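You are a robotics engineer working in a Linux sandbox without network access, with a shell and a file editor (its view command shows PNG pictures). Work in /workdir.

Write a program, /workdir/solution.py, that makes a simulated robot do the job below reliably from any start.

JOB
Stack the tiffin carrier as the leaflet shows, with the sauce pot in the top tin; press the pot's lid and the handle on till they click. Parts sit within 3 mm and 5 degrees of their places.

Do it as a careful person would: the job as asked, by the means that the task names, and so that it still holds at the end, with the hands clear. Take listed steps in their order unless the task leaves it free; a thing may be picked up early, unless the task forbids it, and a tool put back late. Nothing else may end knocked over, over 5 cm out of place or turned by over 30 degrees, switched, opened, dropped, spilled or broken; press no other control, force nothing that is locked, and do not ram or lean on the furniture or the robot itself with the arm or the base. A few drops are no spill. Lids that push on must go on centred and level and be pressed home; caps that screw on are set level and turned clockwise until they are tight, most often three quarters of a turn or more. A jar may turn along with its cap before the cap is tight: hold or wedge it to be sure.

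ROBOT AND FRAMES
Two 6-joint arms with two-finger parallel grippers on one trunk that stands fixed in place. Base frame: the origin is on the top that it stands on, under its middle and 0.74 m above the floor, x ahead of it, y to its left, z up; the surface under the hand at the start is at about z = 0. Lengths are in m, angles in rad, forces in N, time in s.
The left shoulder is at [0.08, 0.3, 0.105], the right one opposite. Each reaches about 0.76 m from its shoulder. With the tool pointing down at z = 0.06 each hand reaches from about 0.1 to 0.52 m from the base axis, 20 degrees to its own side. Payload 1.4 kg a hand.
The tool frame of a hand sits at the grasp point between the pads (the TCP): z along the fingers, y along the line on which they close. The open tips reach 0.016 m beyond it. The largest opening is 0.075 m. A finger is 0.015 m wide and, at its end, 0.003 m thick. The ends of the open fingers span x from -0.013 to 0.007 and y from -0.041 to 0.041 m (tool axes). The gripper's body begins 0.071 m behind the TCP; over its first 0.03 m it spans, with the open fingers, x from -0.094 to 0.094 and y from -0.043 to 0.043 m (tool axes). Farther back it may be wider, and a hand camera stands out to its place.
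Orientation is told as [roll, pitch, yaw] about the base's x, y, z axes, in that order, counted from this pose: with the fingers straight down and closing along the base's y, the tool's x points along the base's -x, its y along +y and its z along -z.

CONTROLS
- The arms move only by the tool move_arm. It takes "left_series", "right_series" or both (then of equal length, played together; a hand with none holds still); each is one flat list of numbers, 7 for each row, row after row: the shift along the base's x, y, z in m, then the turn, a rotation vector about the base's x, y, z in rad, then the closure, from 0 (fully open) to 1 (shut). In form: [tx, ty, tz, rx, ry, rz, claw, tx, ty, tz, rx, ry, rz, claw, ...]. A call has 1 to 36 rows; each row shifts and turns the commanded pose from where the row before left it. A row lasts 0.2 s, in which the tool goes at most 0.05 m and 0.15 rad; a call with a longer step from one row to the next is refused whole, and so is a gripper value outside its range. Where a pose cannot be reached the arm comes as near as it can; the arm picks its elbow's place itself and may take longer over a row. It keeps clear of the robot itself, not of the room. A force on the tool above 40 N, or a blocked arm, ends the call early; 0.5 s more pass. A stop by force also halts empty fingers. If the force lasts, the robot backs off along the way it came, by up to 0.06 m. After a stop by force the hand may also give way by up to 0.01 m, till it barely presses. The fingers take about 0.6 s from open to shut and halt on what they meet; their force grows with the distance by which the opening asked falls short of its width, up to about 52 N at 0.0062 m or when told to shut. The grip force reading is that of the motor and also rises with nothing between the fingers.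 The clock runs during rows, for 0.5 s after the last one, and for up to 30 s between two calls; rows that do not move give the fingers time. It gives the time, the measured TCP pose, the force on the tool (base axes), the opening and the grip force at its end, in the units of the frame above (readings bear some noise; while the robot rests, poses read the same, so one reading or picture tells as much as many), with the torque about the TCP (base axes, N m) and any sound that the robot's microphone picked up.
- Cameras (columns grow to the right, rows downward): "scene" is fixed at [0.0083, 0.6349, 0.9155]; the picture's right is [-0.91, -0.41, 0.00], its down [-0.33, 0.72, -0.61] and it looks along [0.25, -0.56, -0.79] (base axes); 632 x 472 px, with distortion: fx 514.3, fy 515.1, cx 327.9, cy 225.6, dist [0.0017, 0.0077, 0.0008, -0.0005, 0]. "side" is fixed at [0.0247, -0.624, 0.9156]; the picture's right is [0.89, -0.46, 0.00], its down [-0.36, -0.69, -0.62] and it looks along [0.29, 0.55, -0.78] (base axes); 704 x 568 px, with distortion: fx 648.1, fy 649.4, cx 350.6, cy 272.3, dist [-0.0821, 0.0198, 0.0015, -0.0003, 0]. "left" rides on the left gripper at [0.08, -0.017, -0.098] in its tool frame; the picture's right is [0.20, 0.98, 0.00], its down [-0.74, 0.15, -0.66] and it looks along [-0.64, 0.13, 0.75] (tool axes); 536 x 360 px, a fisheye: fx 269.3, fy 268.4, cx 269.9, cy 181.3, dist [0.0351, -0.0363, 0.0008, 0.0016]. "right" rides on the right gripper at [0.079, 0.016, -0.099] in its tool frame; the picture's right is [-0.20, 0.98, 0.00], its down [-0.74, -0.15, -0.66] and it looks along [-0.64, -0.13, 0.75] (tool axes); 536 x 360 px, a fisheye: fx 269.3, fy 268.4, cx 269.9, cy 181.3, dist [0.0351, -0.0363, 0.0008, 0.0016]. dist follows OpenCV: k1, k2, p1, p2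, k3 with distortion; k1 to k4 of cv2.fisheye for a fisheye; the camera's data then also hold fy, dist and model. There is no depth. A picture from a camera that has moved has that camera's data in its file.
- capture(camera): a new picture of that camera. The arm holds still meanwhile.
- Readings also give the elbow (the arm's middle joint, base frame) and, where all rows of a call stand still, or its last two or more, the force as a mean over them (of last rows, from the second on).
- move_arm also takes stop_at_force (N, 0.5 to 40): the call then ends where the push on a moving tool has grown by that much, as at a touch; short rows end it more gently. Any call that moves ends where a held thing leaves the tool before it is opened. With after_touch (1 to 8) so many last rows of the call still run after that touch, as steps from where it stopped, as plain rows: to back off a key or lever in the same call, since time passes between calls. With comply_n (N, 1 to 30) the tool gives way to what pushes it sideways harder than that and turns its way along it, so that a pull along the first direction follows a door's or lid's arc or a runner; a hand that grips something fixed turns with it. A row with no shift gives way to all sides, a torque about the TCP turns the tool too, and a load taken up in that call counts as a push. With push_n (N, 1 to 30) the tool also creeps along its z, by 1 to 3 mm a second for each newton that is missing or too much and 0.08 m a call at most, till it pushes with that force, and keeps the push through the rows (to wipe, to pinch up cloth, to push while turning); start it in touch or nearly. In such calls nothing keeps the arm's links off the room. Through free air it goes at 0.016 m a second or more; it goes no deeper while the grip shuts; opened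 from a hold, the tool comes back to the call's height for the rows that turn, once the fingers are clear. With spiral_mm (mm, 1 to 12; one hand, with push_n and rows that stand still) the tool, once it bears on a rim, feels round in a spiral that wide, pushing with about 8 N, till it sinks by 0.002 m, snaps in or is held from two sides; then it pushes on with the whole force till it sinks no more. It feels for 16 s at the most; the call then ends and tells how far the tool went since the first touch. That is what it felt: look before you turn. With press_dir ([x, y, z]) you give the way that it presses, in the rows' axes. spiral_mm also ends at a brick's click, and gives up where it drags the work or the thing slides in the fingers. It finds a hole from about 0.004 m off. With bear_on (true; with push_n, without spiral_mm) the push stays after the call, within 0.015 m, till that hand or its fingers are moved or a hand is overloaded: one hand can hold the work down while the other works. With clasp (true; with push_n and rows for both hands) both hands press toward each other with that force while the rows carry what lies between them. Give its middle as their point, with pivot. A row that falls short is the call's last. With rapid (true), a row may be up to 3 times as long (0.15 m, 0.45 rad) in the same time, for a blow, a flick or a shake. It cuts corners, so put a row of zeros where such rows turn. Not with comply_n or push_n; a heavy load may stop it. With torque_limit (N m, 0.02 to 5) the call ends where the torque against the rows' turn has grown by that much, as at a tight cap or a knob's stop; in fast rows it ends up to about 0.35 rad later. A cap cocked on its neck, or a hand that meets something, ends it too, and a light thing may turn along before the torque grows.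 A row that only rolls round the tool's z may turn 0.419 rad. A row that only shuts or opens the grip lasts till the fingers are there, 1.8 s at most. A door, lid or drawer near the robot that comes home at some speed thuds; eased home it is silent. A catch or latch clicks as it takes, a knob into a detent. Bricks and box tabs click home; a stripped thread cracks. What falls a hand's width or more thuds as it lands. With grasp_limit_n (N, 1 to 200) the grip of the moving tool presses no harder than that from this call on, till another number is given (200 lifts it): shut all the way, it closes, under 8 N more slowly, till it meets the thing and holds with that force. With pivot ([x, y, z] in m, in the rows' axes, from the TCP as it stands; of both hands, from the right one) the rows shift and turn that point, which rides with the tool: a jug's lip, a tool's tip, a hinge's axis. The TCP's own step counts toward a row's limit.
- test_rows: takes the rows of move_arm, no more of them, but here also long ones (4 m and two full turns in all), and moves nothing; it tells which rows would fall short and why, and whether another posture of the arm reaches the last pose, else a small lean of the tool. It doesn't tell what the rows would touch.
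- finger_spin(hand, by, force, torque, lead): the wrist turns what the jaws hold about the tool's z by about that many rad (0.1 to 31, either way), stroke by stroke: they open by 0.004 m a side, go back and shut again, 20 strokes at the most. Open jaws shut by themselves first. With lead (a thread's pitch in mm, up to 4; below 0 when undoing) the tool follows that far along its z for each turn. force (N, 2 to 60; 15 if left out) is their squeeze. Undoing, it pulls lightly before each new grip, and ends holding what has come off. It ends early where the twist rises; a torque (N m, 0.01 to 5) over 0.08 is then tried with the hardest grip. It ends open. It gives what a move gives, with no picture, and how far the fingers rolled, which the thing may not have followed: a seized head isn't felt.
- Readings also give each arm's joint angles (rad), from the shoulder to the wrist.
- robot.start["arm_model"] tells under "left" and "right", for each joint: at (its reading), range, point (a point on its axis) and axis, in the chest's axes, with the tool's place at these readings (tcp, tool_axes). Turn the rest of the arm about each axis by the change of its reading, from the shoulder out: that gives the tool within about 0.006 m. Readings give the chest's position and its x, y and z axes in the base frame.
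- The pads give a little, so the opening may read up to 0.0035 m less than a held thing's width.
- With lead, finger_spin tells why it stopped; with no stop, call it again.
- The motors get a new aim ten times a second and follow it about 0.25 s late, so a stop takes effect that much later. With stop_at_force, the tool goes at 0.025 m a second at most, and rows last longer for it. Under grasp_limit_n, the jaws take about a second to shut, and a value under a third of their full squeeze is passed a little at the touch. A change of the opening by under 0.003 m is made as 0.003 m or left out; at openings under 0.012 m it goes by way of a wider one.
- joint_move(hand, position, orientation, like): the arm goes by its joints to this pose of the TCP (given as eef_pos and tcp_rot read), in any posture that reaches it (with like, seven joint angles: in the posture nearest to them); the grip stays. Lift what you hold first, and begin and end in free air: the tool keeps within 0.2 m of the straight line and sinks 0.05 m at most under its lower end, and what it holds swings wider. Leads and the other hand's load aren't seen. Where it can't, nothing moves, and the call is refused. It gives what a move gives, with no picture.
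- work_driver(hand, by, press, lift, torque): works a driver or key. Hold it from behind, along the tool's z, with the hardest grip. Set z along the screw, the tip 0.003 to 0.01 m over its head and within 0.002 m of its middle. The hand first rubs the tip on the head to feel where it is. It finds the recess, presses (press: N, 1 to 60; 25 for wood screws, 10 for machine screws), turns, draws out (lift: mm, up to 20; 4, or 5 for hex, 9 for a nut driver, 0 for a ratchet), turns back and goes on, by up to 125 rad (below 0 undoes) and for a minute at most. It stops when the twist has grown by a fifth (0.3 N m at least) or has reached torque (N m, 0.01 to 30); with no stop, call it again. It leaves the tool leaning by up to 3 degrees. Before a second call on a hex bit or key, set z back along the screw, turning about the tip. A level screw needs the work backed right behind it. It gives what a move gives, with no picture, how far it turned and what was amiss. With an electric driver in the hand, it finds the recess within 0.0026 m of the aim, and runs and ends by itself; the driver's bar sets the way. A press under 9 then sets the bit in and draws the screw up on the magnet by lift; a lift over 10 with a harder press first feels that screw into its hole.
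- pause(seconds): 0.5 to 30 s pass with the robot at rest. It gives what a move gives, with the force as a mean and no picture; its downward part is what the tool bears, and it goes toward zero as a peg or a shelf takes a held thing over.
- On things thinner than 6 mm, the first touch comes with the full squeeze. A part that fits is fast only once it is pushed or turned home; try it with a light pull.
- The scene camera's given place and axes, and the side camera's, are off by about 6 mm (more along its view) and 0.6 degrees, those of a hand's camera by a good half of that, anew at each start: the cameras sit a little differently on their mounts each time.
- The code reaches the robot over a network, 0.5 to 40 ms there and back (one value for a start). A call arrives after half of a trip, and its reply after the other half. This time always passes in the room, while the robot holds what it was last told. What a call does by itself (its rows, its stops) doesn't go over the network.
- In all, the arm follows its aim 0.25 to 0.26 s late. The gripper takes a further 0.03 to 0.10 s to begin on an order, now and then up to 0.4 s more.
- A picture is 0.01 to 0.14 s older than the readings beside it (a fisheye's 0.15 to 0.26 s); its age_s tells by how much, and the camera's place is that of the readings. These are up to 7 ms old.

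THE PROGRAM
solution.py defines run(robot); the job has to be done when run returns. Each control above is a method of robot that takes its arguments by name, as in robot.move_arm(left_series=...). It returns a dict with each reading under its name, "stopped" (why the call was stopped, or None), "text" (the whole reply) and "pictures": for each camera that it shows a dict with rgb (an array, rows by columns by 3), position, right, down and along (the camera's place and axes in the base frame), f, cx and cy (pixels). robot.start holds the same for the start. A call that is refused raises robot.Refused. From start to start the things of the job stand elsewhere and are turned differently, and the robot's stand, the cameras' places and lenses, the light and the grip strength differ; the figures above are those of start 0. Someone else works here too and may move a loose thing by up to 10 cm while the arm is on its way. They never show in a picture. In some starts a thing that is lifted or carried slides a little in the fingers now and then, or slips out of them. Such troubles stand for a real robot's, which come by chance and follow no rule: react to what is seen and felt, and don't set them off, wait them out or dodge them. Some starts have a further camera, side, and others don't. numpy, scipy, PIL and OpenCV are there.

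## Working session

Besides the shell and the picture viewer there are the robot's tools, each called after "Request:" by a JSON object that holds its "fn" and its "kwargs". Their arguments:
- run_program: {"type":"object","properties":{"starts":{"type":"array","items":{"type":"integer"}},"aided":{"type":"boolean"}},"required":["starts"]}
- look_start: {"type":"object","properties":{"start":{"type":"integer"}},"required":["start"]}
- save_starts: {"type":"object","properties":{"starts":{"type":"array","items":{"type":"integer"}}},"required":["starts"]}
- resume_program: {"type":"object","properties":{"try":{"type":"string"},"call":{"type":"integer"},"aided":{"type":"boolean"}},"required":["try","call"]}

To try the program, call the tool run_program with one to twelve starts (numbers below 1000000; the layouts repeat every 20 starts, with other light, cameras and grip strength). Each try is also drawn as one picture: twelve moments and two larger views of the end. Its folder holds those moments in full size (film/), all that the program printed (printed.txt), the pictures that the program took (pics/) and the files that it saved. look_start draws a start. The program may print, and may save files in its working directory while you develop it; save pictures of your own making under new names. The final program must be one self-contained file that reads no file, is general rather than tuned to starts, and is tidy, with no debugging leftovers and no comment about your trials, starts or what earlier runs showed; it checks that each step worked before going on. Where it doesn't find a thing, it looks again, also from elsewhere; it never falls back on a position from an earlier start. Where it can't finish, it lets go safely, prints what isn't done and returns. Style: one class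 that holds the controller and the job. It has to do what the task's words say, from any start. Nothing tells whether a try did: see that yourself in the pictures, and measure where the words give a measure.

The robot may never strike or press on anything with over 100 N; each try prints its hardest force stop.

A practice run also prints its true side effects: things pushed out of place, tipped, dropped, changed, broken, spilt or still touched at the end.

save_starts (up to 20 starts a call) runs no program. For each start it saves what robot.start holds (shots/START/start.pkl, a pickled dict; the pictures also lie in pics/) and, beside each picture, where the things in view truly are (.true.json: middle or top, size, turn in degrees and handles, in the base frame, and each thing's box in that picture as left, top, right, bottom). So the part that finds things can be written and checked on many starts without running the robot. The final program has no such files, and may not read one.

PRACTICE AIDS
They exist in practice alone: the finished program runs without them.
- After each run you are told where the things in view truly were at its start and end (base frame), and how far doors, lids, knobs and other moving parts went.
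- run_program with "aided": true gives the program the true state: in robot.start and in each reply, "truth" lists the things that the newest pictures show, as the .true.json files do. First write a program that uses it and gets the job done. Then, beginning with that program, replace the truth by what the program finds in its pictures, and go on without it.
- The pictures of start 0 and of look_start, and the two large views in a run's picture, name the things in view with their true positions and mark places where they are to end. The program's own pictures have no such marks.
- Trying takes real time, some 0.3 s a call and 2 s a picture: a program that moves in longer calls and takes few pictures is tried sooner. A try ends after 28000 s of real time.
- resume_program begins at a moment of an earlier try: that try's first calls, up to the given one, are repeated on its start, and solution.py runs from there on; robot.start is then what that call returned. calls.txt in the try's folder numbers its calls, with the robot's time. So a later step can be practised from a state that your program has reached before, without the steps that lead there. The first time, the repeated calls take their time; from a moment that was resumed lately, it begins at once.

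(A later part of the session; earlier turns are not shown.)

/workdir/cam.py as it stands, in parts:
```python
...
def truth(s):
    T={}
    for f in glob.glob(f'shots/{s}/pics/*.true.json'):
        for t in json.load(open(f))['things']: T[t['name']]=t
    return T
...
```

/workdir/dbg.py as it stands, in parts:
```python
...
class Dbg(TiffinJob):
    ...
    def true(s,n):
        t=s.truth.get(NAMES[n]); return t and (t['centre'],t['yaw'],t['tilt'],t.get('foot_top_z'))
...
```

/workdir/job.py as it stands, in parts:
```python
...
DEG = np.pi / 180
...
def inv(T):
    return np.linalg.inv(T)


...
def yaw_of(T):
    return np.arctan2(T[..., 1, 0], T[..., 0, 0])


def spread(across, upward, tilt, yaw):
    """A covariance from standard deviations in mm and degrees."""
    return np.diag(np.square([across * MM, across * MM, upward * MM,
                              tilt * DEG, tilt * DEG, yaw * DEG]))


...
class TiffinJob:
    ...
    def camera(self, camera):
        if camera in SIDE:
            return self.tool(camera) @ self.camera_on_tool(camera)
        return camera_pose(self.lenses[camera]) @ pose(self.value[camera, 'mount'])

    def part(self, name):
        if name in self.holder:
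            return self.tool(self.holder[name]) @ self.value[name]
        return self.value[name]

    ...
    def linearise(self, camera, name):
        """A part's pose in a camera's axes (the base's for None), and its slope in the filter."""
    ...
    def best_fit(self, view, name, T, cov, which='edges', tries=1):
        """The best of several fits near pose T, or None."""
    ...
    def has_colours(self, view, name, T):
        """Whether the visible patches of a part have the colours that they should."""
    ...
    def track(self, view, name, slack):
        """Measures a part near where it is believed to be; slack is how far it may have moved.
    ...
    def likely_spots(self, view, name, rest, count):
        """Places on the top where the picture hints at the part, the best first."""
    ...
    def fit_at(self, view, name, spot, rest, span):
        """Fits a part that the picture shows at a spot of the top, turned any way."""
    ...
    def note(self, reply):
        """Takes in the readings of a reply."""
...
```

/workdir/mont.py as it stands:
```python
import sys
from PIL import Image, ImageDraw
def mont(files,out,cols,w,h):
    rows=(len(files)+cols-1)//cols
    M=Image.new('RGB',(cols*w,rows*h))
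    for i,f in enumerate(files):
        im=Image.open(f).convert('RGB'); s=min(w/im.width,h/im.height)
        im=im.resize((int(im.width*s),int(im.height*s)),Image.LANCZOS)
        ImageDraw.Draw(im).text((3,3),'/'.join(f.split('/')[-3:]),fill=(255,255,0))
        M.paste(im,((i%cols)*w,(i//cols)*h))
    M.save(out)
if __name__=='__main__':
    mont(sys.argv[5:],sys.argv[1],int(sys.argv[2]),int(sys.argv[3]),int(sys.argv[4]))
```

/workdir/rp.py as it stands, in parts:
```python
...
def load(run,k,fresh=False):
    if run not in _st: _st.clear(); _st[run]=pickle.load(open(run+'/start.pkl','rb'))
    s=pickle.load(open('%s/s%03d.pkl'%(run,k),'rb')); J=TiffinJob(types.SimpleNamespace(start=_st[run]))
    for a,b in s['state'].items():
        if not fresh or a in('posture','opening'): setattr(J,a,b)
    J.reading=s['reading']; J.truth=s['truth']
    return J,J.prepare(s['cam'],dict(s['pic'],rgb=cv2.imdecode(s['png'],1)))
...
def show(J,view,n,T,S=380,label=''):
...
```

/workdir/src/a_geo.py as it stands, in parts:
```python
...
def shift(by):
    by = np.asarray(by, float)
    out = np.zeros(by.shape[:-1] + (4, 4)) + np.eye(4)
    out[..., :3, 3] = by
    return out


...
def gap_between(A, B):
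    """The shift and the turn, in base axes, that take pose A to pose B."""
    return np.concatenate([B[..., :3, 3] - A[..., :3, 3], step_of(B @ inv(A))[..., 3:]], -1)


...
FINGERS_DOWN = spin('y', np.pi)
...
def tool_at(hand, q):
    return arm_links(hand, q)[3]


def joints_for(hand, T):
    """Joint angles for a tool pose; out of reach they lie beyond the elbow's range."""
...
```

View /workdir/v/m.png

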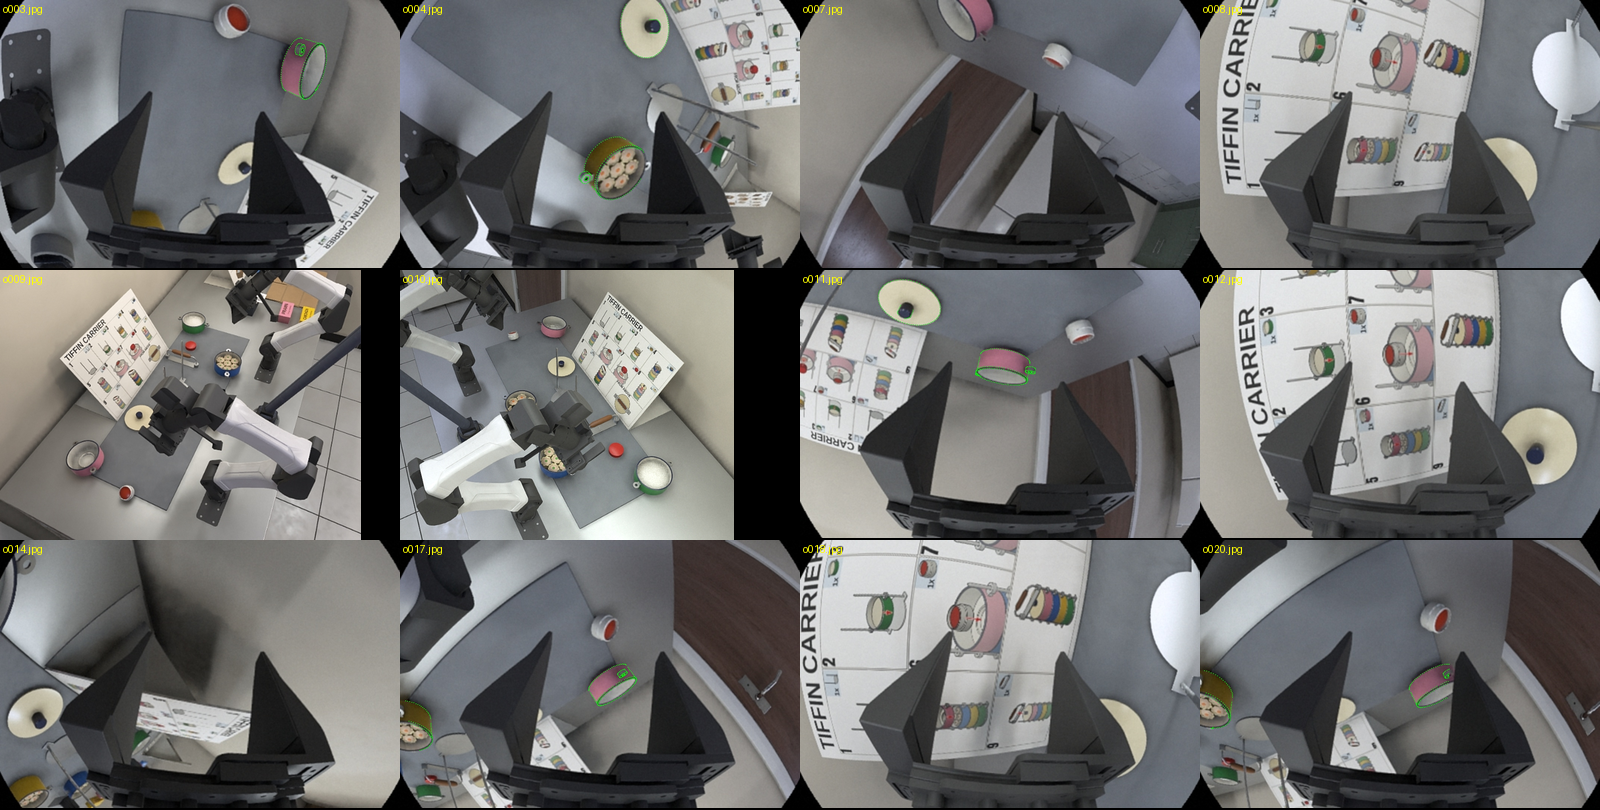

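```bash
cd /workdir && export OMP_NUM_THREADS=1 && cat > t.py <<'E'
from rp import *
np.set_printoptions(precision=3,suppress=True,linewidth=160)
run='runs/010_start0'
P=load(run,27)[0].part('pot'); ims=[]
for k in (3,7,11,17,20,26):
  J,v=load(run,k)
  sp=J.likely_spots(v,'pot',np.eye(4),3)
  fs=[J.fit_at(v,'pot',s,np.eye(4),0) for s in sp if np.linalg.norm(s-P[:3,3])<0.05 for _ in range(4)]
  f=J.best_fit(v,'pot',inv(J.camera(v['camera']))@P,spread(8,8,4,1),tries=6)
  print(k,[round(np.linalg.norm(s-P[:3,3]),3) for s in sp],[(round(g['support'],2),round(g['share'],2),J.has_colours(v,'pot',g['pose'])) for g in fs if g],'true',round(f['support'],2),round(f['share'],2),J.has_colours(v,'pot',f['pose']),np.round(np.linalg.norm(f['pose'][:3,3]),2))
  ims.append(show(J,v,'pot',f['pose'],260,str(k)))
cv2.imwrite('v/m.png',np.hstack(ims)[...,::-1])
E
python3 t.py
```

```text
3 [np.float64(0.018)] [(np.float64(0.85), np.float64(0.82), True), (np.float64(0.85), np.float64(0.81), True), (np.float64(0.85), np.float64(0.81), True), (np.float64(0.6), np.float64(0.82), True)] true 0.84 0.81 True 0.29
7 [np.float64(0.009)] [(np.float64(0.6), np.float64(0.8), True), (np.float64(0.63), np.float64(0.8), True), (np.float64(0.63), np.float64(0.8), True), (np.float64(0.63), np.float64(0.8), True)] true 0.63 0.8 True 0.34
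11 [np.float64(0.013)] [(np.float64(0.61), np.float64(0.8), True), (np.float64(0.62), np.float64(0.8), True), (np.float64(0.61), np.float64(0.8), True), (np.float64(0.61), np.float64(0.8), True)] true 0.61 0.8 True 0.35
17 [np.float64(0.611), np.float64(0.014), np.float64(0.597)] [(np.float64(0.61), np.float64(0.81), True), (np.float64(0.63), np.float64(0.8), True), (np.float64(0.69), np.float64(0.81), True), (np.float64(0.72), np.float64(0.81), True)] true 0.64 0.8 True 0.35
20 [np.float64(0.627), np.float64(0.009), np.float64(0.653)] [(np.float64(0.63), np.float64(0.8), True), (np.float64(0.63), np.float64(0.8), True), (np.float64(0.64), np.float64(0.81), True), (np.float64(0.63), np.float64(0.8), True)] true 0.67 0.8 True 0.33
26 [np.float64(0.013)] [(np.float64(0.62), np.float64(0.81), True), (np.float64(0.77), np.float64(0.81), True), (np.float64(0.64), np.float64(0.81), True), (np.float64(0.55), np.float64(0.81), True)] true 0.53 0.81 True 0.36
```

View /workdir/v/m.png

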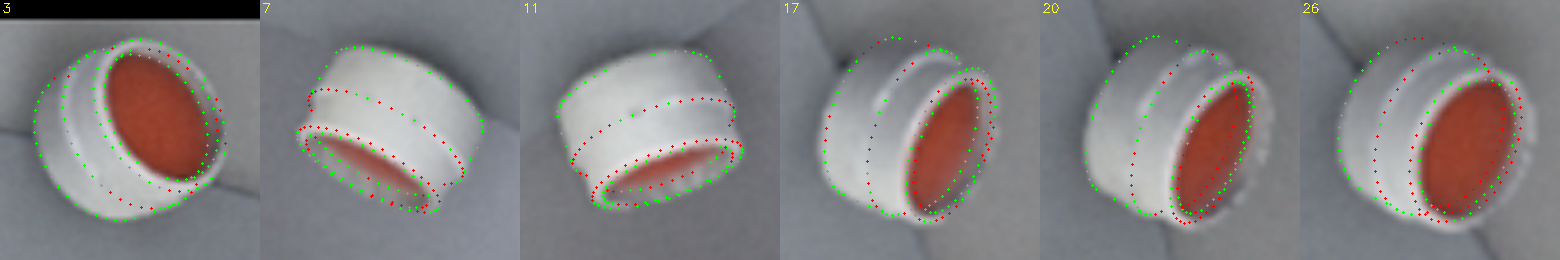

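```bash
cd /workdir && export OMP_NUM_THREADS=1 && cat > t.py <<'E'
from rp import *
np.set_printoptions(precision=1,suppress=True,linewidth=160)
run='runs/010_start0'
for cams in (['right'],['left'],['left','right']):
  J,_=load(run,34); print(cams)
  for k in range(34,52):
    K,v=load(run,k)
    J.note(K.reading)
    if v['camera'] not in cams: continue
    for n in ('green','frame'): J.track(v,n,spread(4,4,5,5) if n=='green' else spread(3,.2,.1,3))
    if v['camera']!=cams[-1]: continue
    T1,s1=J.linearise(None,'green'); T2,s2=J.linearise(None,'frame')
    d=T1[:3,:3]@s1[:3]-T2[:3,:3]@s2[:3]
    print(k,(T1[:3,3]-T2[:3,3])*1e3,'yaw %.1f'%((yaw_of(T1)-yaw_of(T2))/DEG),'sd',np.sqrt(np.diag(d@J.cov@d.T))*1e3,(np.array(K.truth['green tiffin tin']['centre'])-[.355,0,.0305])*1e3)
E
python3 t.py
```

```text
['right']
35 [-60.   -6.2 189.8] yaw -0.4 sd [1.2 1.1 0.8] [-62.   -7.  188.5]
37 [ -1.5  -1.3 188.1] yaw -0.1 sd [0.9 0.7 1. ] [ -3.   -2.  186.5]
39 [ -0.1  -1.1 188.1] yaw -0.2 sd [0.9 0.7 0.9] [ -1.   -1.  186.5]
41 [ -0.3  -0.9 188.7] yaw -0.2 sd [0.8 0.7 0.9] [ -1.   -1.  187.5]
43 [ -0.5   0.8 184.6] yaw -0.1 sd [0.8 0.6 0.8] [ -1.    1.  183.5]
45 [  0.1   1.1 177.4] yaw -0.1 sd [0.8 0.6 0.8] [ -1.    1.  175.5]
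47 [  0.2   0.1 169.1] yaw -0.2 sd [0.8 0.6 0.8] [ -1.    0.  167.5]
49 [  0.4  -0.9 126.6] yaw -0.2 sd [0.7 0.5 0.5] [ -1.   -1.  126.5]
51 [ 0.8 -0.8 49.6] yaw -0.5 sd [0.4 0.3 0.5] [ 0.  -1.  48.5]
['left']
34 [-62.   -4.7 190.3] yaw 0.2 sd [0.9 1.2 1. ] [-62.   -7.  188.5]
36 [ -1.6   0.6 188.2] yaw 0.1 sd [0.8 1.  0.8] [ -3.   -2.  186.5]
38 [ -0.3   0.6 187.9] yaw 0.2 sd [0.8 0.9 0.8] [ -1.   -1.  186.5]
40 [ -0.4   0.7 188.5] yaw 0.1 sd [0.7 0.9 0.7] [ -1.   -1.  187.5]
42 [ -0.5   2.  184.5] yaw 0.2 sd [0.7 0.8 0.7] [ -1.    1.  183.5]
44 [ -0.1   2.2 177.1] yaw 0.1 sd [0.7 0.8 0.7] [ -1.    1.  175.5]
46 [ -0.1   0.9 169. ] yaw -0.1 sd [0.6 0.8 0.6] [ -1.    0.  167.5]
48 [ -0.4  -0.6 127.5] yaw 0.3 sd [0.6 0.8 0.6] [ -1.   -1.  126.5]
50 [-0.9  0.7 50.1] yaw 0.6 sd [0.7 0.7 0.8] [ 0.  -1.  48.5]
['left', 'right']
35 [-61.5  -6.4 188.8] yaw -0.3 sd [0.8 0.8 0.7] [-62.   -7.  188.5]
37 [ -1.6  -1.4 186.7] yaw 0.1 sd [0.7 0.6 0.5] [ -3.   -2.  186.5]
39 [ -0.   -1.2 186.5] yaw 0.0 sd [0.6 0.6 0.5] [ -1.   -1.  186.5]
41 [ -0.3  -1.  187. ] yaw 0.0 sd [0.6 0.6 0.5] [ -1.   -1.  187.5]
43 [ -0.5   0.7 183. ] yaw -0.0 sd [0.6 0.5 0.4] [ -1.    1.  183.5]
45 [ -0.1   1.  175.7] yaw -0.1 sd [0.6 0.5 0.4] [ -1.    1.  175.5]
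47 [ -0.2  -0.2 167.5] yaw -0.3 sd [0.5 0.5 0.4] [ -1.    0.  167.5]
49 [ -0.3  -1.4 126.2] yaw -0.1 sd [0.4 0.4 0.3] [ -1.   -1.  126.5]
51 [-0.3 -0.8 48.5] yaw 0.5 sd [0.3 0.2 0.3] [ 0.  -1.  48.5]
```

```bash
cd /workdir/runs/010_start0 && python3 ../../mont.py ../../v/m.png 2 800 540 o040.jpg o041.jpg o060.jpg o061.jpg
```

```text
(no output)
```

View /workdir/v/m.png

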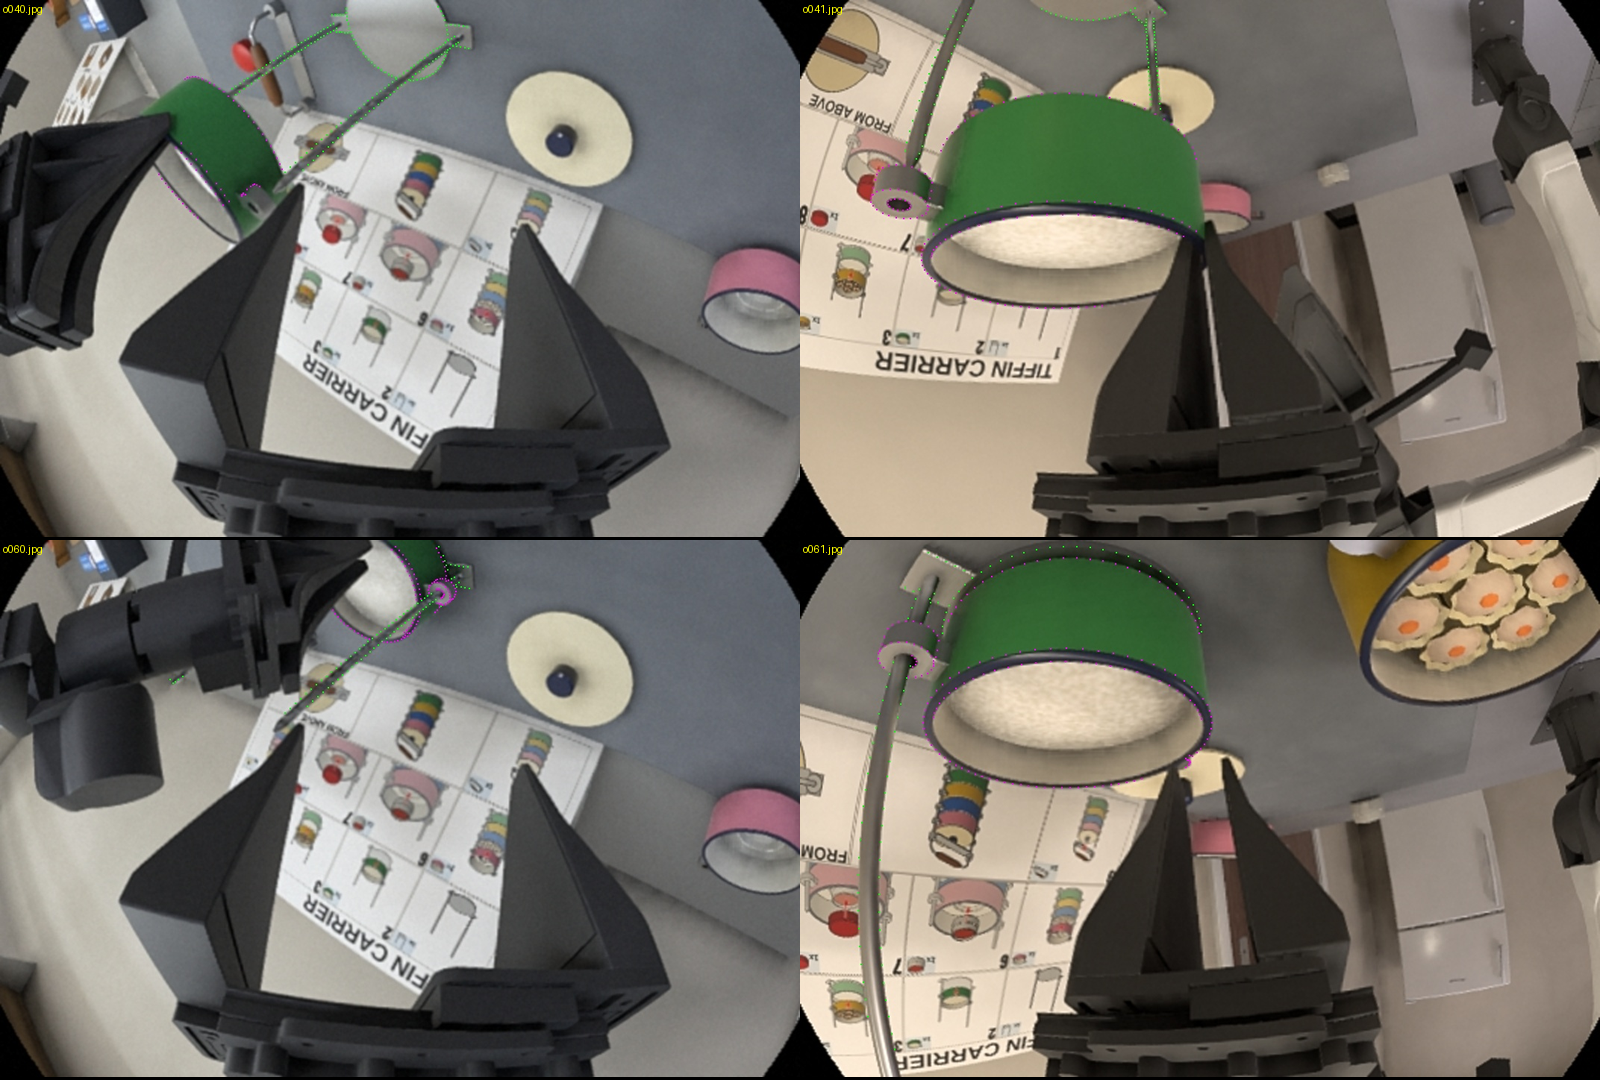

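```bash
cd /workdir && sed -n '226,236p' runs/010_start0/calls.txt; cat > solution.py <<'E'
import numpy as np
def run(robot):
    def show(tag,r):
        p=robot.capture(camera='left'); t={x['name']:x for x in p['truth']}
        print(tag,np.round(r['right_eef_pos'],4),np.round(r['right_force'],1),r['stopped'],[(t[n]['centre'],t[n]['yaw'],t[n]['tilt']) for n in ('tiffin frame','green tiffin tin') if n in t])
    z=[0,0,0,0,0,0,1]
    show('0',robot.pause(seconds=0.5))
    for f in (8,16,28):
        r=robot.move_arm(right_series=z*10,push_n=f,press_dir=[0,0,-1]); show('push%d'%f,r)
        if f==16: print(r['text'][:900])
    show('after',robot.pause(seconds=1))
    show('up',robot.move_arm(right_series=[0,0,0.01,0,0,0,1]*3+z*3))
    for i in range(3): show('side',robot.move_arm(right_series=[-0.005,0,0,0,0,0,1]+z*3))
    for i in range(1): show('back',robot.move_arm(right_series=[0.005,0,0,0,0,0,1]*3+z*3))
E
python3 - <<'E'
import json
for t in json.load(open('/workdir/shots/0/pics/000_scene.true.json')) if True else []:
    if isinstance(t,dict) and 'board' in t['name']: print(t)
E
```

```text
226 421.9 s move_arm
227 422.9 s pause
228 422.9 s capture
229 423.4 s capture
230 424.9 s move_arm
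231 425.9 s pause
232 426.9 s pause
233 426.9 s capture
234 427.4 s capture
235 429.2 s move_arm
236 430.2 s pause
```

Request:
{"fn": "resume_program", "kwargs": {"try": "runs/010_start0", "call": 227, "aided": true}}

```text
start 0: the program ran to its end; ended at 440 s after 20 calls; force stops 0; side effects: tiffin green is still touched; picture: runs/011_start0/film.png
truly, at the start (base frame, m): green tiffin tin middle [0.45, -0.392, 0.031], turned 4.0 degrees; yellow tiffin tin middle [0.196, 0.04, 0.031], turned 124.0 degrees; blue tiffin tin middle [0.214, -0.206, 0.031], turned 107.0 degrees; pink tiffin tin middle [0.494, 0.386, 0.03], turned -26.0 degrees; white sauce pot middle [0.314, 0.426, 0.02], turned 136.0 degrees; cream tiffin cover middle [0.42, 0.165, 0.022], turned -90.0 degrees; red pot lid middle [0.405, -0.259, 0.016], turned 136.0 degrees; tiffin handle middle [0.403, -0.16, 0.037], turned 0.0 degrees; tiffin frame middle [0.355, 0.0, 0.113], turned -90.0 degrees; grey drying board middle [0.335, 0.0, 0.004], turned -90.0 degrees; tiffin carrier leaflet middle [0.587, 0.0, 0.133], turned -90.0 degrees; label feeder middle [0.271, -0.65, 0.038], turned -90.0 degrees; delivery label middle [0.245, -0.65, 0.075], turned -90.0 degrees
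truly, at the end (base frame, m): green tiffin tin middle [0.355, 0.001, 0.035], turned 89.0 degrees; yellow tiffin tin middle [0.196, 0.04, 0.03], turned 124.0 degrees; blue tiffin tin middle [0.214, -0.206, 0.03], turned 107.0 degrees; pink tiffin tin middle [0.494, 0.386, 0.03], turned -26.0 degrees; white sauce pot middle [0.314, 0.427, 0.02], turned 136.0 degrees; cream tiffin cover middle [0.42, 0.165, 0.022], turned -90.0 degrees; red pot lid middle [0.405, -0.259, 0.016], turned 136.0 degrees; tiffin handle middle [0.403, -0.16, 0.036], turned 0.0 degrees; tiffin frame middle [0.355, 0.0, 0.112], turned -91.0 degrees; grey drying board middle [0.335, 0.0, 0.004], turned -90.0 degrees; tiffin carrier leaflet middle [0.587, 0.0, 0.133], turned -90.0 degrees
truly, parts that move: brown carton left top flap turns from 90 (shut) to 0 (open) degrees: 0 at the start, 0 to 0 on the way, 0 at the end; brown carton left wall turns from 90 (shut) to 0 (open) degrees: 2 at the start, 2 to 2 on the way, 2 at the end; brown carton front top flap turns from 90 (shut) to 0 (open) degrees: 0 at the start, 0 to 0 on the way, 0 at the end
0 [0.303  0.0253 0.0707] [ 0.   0.5 -1.7] None [([0.355, 0.0, 0.113], -90.0, 0), ([0.355, 0.001, 0.035], 90.0, 1)]
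push8 [0.3026 0.0255 0.0702] [-1.4 -0.4  3.8] None [([0.355, 0.0, 0.112], -90.0, 0), ([0.355, 0.001, 0.036], 90.0, 1)]
push16 [0.3025 0.0259 0.0692] [-3.5 -3.2 11. ] None [([0.355, 0.0, 0.112], -90.0, 0), ([0.355, 0.001, 0.036], 89.0, 1)]
time: 428.9
left_eef_pos: [0.3185, 0.1758, 0.2339]
left_tcp_rot: [-0.586, -0.403, -0.152]
left_force: [-0.6, -0.1, 0.3]
left_mean force: [0.07, 0.01, -0.04]
left_torque: [0.03, 0.02, 0.0]
left_finger_gap: 0.075
left_finger_force: 0.0
left_joint angles: [0.12, -0.101, 0.0, 1.592, 1.267, 0.972, -0.035]
left_elbow: [0.053, 0.3009, 0.3679]
right_eef_pos: [0.3025, 0.0259, 0.0692]
right_tcp_rot: [-0.035, -0.634, 1.202]
right_force: [-3.5, -3.2, 11.0]
right_mean force: [-3.12, -3.92, 11.25]
right_torque: [-0.3, 0.2, -0.07]
right_finger_gap: 0.004
right_finger_force: 52.0
right_joint angles: [0.899, 0.155, 0.0, 1.963, 0.403, 1.428, -0.246]
right_elbow: [0.0982, -0.2519, 0.366]
right joints allow a turn about the tool's z of: [2.443, -1.745]
chest position: [-0.0002, 0.0001, 0.105]
chest axes: [[1.0, 0.0, 0.0001], [0.0, 1.0, 0.0], [-0.0001, 0.0, 1.0]]
push28 [0.3017 0.0264 0.0668] [ -8.4 -11.4  21.7] None [([0.355, 0.0, 0.112], -90.0, 0), ([0.355, 0.001, 0.036], 89.0, 2)]
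after [0.3018 0.0266 0.0668] [ -8.6 -10.5  21.5] None [([0.355, 0.001, 0.112], -90.0, 0), ([0.355, 0.002, 0.036], 89.0, 2)]
up [0.302  0.0268 0.0688] [-3.5 -5.1  6. ] None [([0.355, 0.001, 0.112], -90.0, 0), ([0.355, 0.002, 0.035], 89.0, 1)]
side [0.3015 0.0273 0.069 ] [-1.9 -4.3  6.7] None [([0.355, 0.001, 0.112], -90.0, 0), ([0.355, 0.002, 0.035], 89.0, 1)]
side [0.3009 0.0278 0.0693] [-0.5 -5.   6. ] None [([0.355, 0.001, 0.112], -90.0, 0), ([0.355, 0.002, 0.035], 89.0, 1)]
side [0.2999 0.0282 0.0693] [ 0.3 -3.6  6.7] None [([0.355, 0.0, 0.113], -91.0, 0), ([0.355, 0.001, 0.036], 89.0, 2)]
back [0.3031 0.0264 0.069 ] [-3.4 -4.1  5.5] None [([0.355, 0.0, 0.112], -91.0, 0), ([0.355, 0.001, 0.035], 89.0, 1)]
```

```bash
cd /workdir && cat > x2.py <<'E'
def jac(hand,q):
    return (gap_between(tool_at(hand,q),tool_at(hand,q+1e-5*np.eye(6)))/1e-5).T
def run(robot):
    h='right'
    def rd(r):
        T=shift(r[h+'_eef_pos']); T[:3,:3]=Rotation.from_euler('xyz',r[h+'_tcp_rot']).as_matrix()
        q=joints_for(h,T@FINGERS_DOWN); W=np.r_[r[h+'_mean force'],r[h+'_torque']]
        return q,W
    q0,W0=rd(robot.pause(seconds=1)); cmd=q0.copy(); data=[]
    def go(dq):
        nonlocal cmd
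        s=gap_between(tool_at(h,cmd),tool_at(h,cmd+dq)); cmd=cmd+dq
        r=robot.move_arm(right_series=(list(s/3)+[1])*3+[0,0,0,0,0,0,1]*5)
        if r['stopped']: print(r['stopped'])
        q,W=rd(robot.pause(seconds=1)); data.append((cmd-q,-jac(h,q).T@W,W))
    go(np.linalg.solve(jac(h,q0),[0,0,-0.025,0,0,0]))
    for i,a in enumerate([.02,.02,.025,.08,.08,.1]):
        for s in (1,-2,1): go(np.eye(6)[i]*a*s)
    E,Tq,W=[np.array(c) for c in zip(*data)]
    np.set_printoptions(precision=3,suppress=True,linewidth=150)
    for i in range(6):
        p=np.polyfit(E[:,i],Tq[:,i],1); print(i,p,'res %.3f'%np.std(Tq[:,i]-np.polyval(p,E[:,i])),'range %.3f'%np.ptp(E[:,i]))
E
cat src/a_geo.py x2.py > solution.py; python3 - <<'E'
import json
d=json.load(open('/workdir/shots/0/pics/000_scene.true.json'))
L=d if isinstance(d,list) else [x for v in d.values() if isinstance(v,list) for x in v]
for t in L:
    if isinstance(t,dict) and 'board' in t.get('name',''): print(t)
E
```

```text
{'name': 'grey drying board', 'centre': [0.335, 0.0, 0.004], 'size': [0.84, 0.31, 0.008], 'yaw': -90.0, 'tilt': 0, 'foot_top_z': [0.0, 0.008], 'box': [158, 98, 437, 421]}
```

Request:
{"fn": "resume_program", "kwargs": {"try": "runs/010_start0", "call": 227}}

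```text
start 0: the program ran to its end; ended at 493 s after 39 calls; force stops 0; side effects: tiffin green is still touched; picture: runs/012_start0/film.png
truly, at the start (base frame, m): green tiffin tin middle [0.45, -0.392, 0.031], turned 4.0 degrees; yellow tiffin tin middle [0.196, 0.04, 0.031], turned 124.0 degrees; blue tiffin tin middle [0.214, -0.206, 0.031], turned 107.0 degrees; pink tiffin tin middle [0.494, 0.386, 0.03], turned -26.0 degrees; white sauce pot middle [0.314, 0.426, 0.02], turned 136.0 degrees; cream tiffin cover middle [0.42, 0.165, 0.022], turned -90.0 degrees; red pot lid middle [0.405, -0.259, 0.016], turned 136.0 degrees; tiffin handle middle [0.403, -0.16, 0.037], turned 0.0 degrees; tiffin frame middle [0.355, 0.0, 0.113], turned -90.0 degrees; grey drying board middle [0.335, 0.0, 0.004], turned -90.0 degrees; tiffin carrier leaflet middle [0.587, 0.0, 0.133], turned -90.0 degrees; label feeder middle [0.271, -0.65, 0.038], turned -90.0 degrees; delivery label middle [0.245, -0.65, 0.075], turned -90.0 degrees
truly, at the end (base frame, m): green tiffin tin middle [0.359, 0.005, 0.035], turned 90.0 degrees; yellow tiffin tin middle [0.196, 0.04, 0.03], turned 124.0 degrees; blue tiffin tin middle [0.214, -0.206, 0.03], turned 107.0 degrees; pink tiffin tin middle [0.495, 0.386, 0.03], turned -26.0 degrees; white sauce pot middle [0.314, 0.427, 0.02], turned 136.0 degrees; cream tiffin cover middle [0.42, 0.165, 0.022], turned -90.0 degrees; red pot lid middle [0.405, -0.259, 0.016], turned 136.0 degrees; tiffin handle middle [0.403, -0.16, 0.036], turned 0.0 degrees; tiffin frame middle [0.358, 0.004, 0.112], turned -90.0 degrees; grey drying board middle [0.335, 0.0, 0.004], turned -90.0 degrees; tiffin carrier leaflet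 middle [0.587, 0.0, 0.133], turned -90.0 degrees
0 [51.363  0.039] res 0.153 range 0.026
1 [65.35  -0.231] res 0.306 range 0.037
2 [50.625  0.374] res 0.273 range 0.028
3 [ 7.587 -0.252] res 0.088 range 0.145
4 [8.088 0.08 ] res 0.067 range 0.095
5 [ 8.822 -0.063] res 0.032 range 0.085
```

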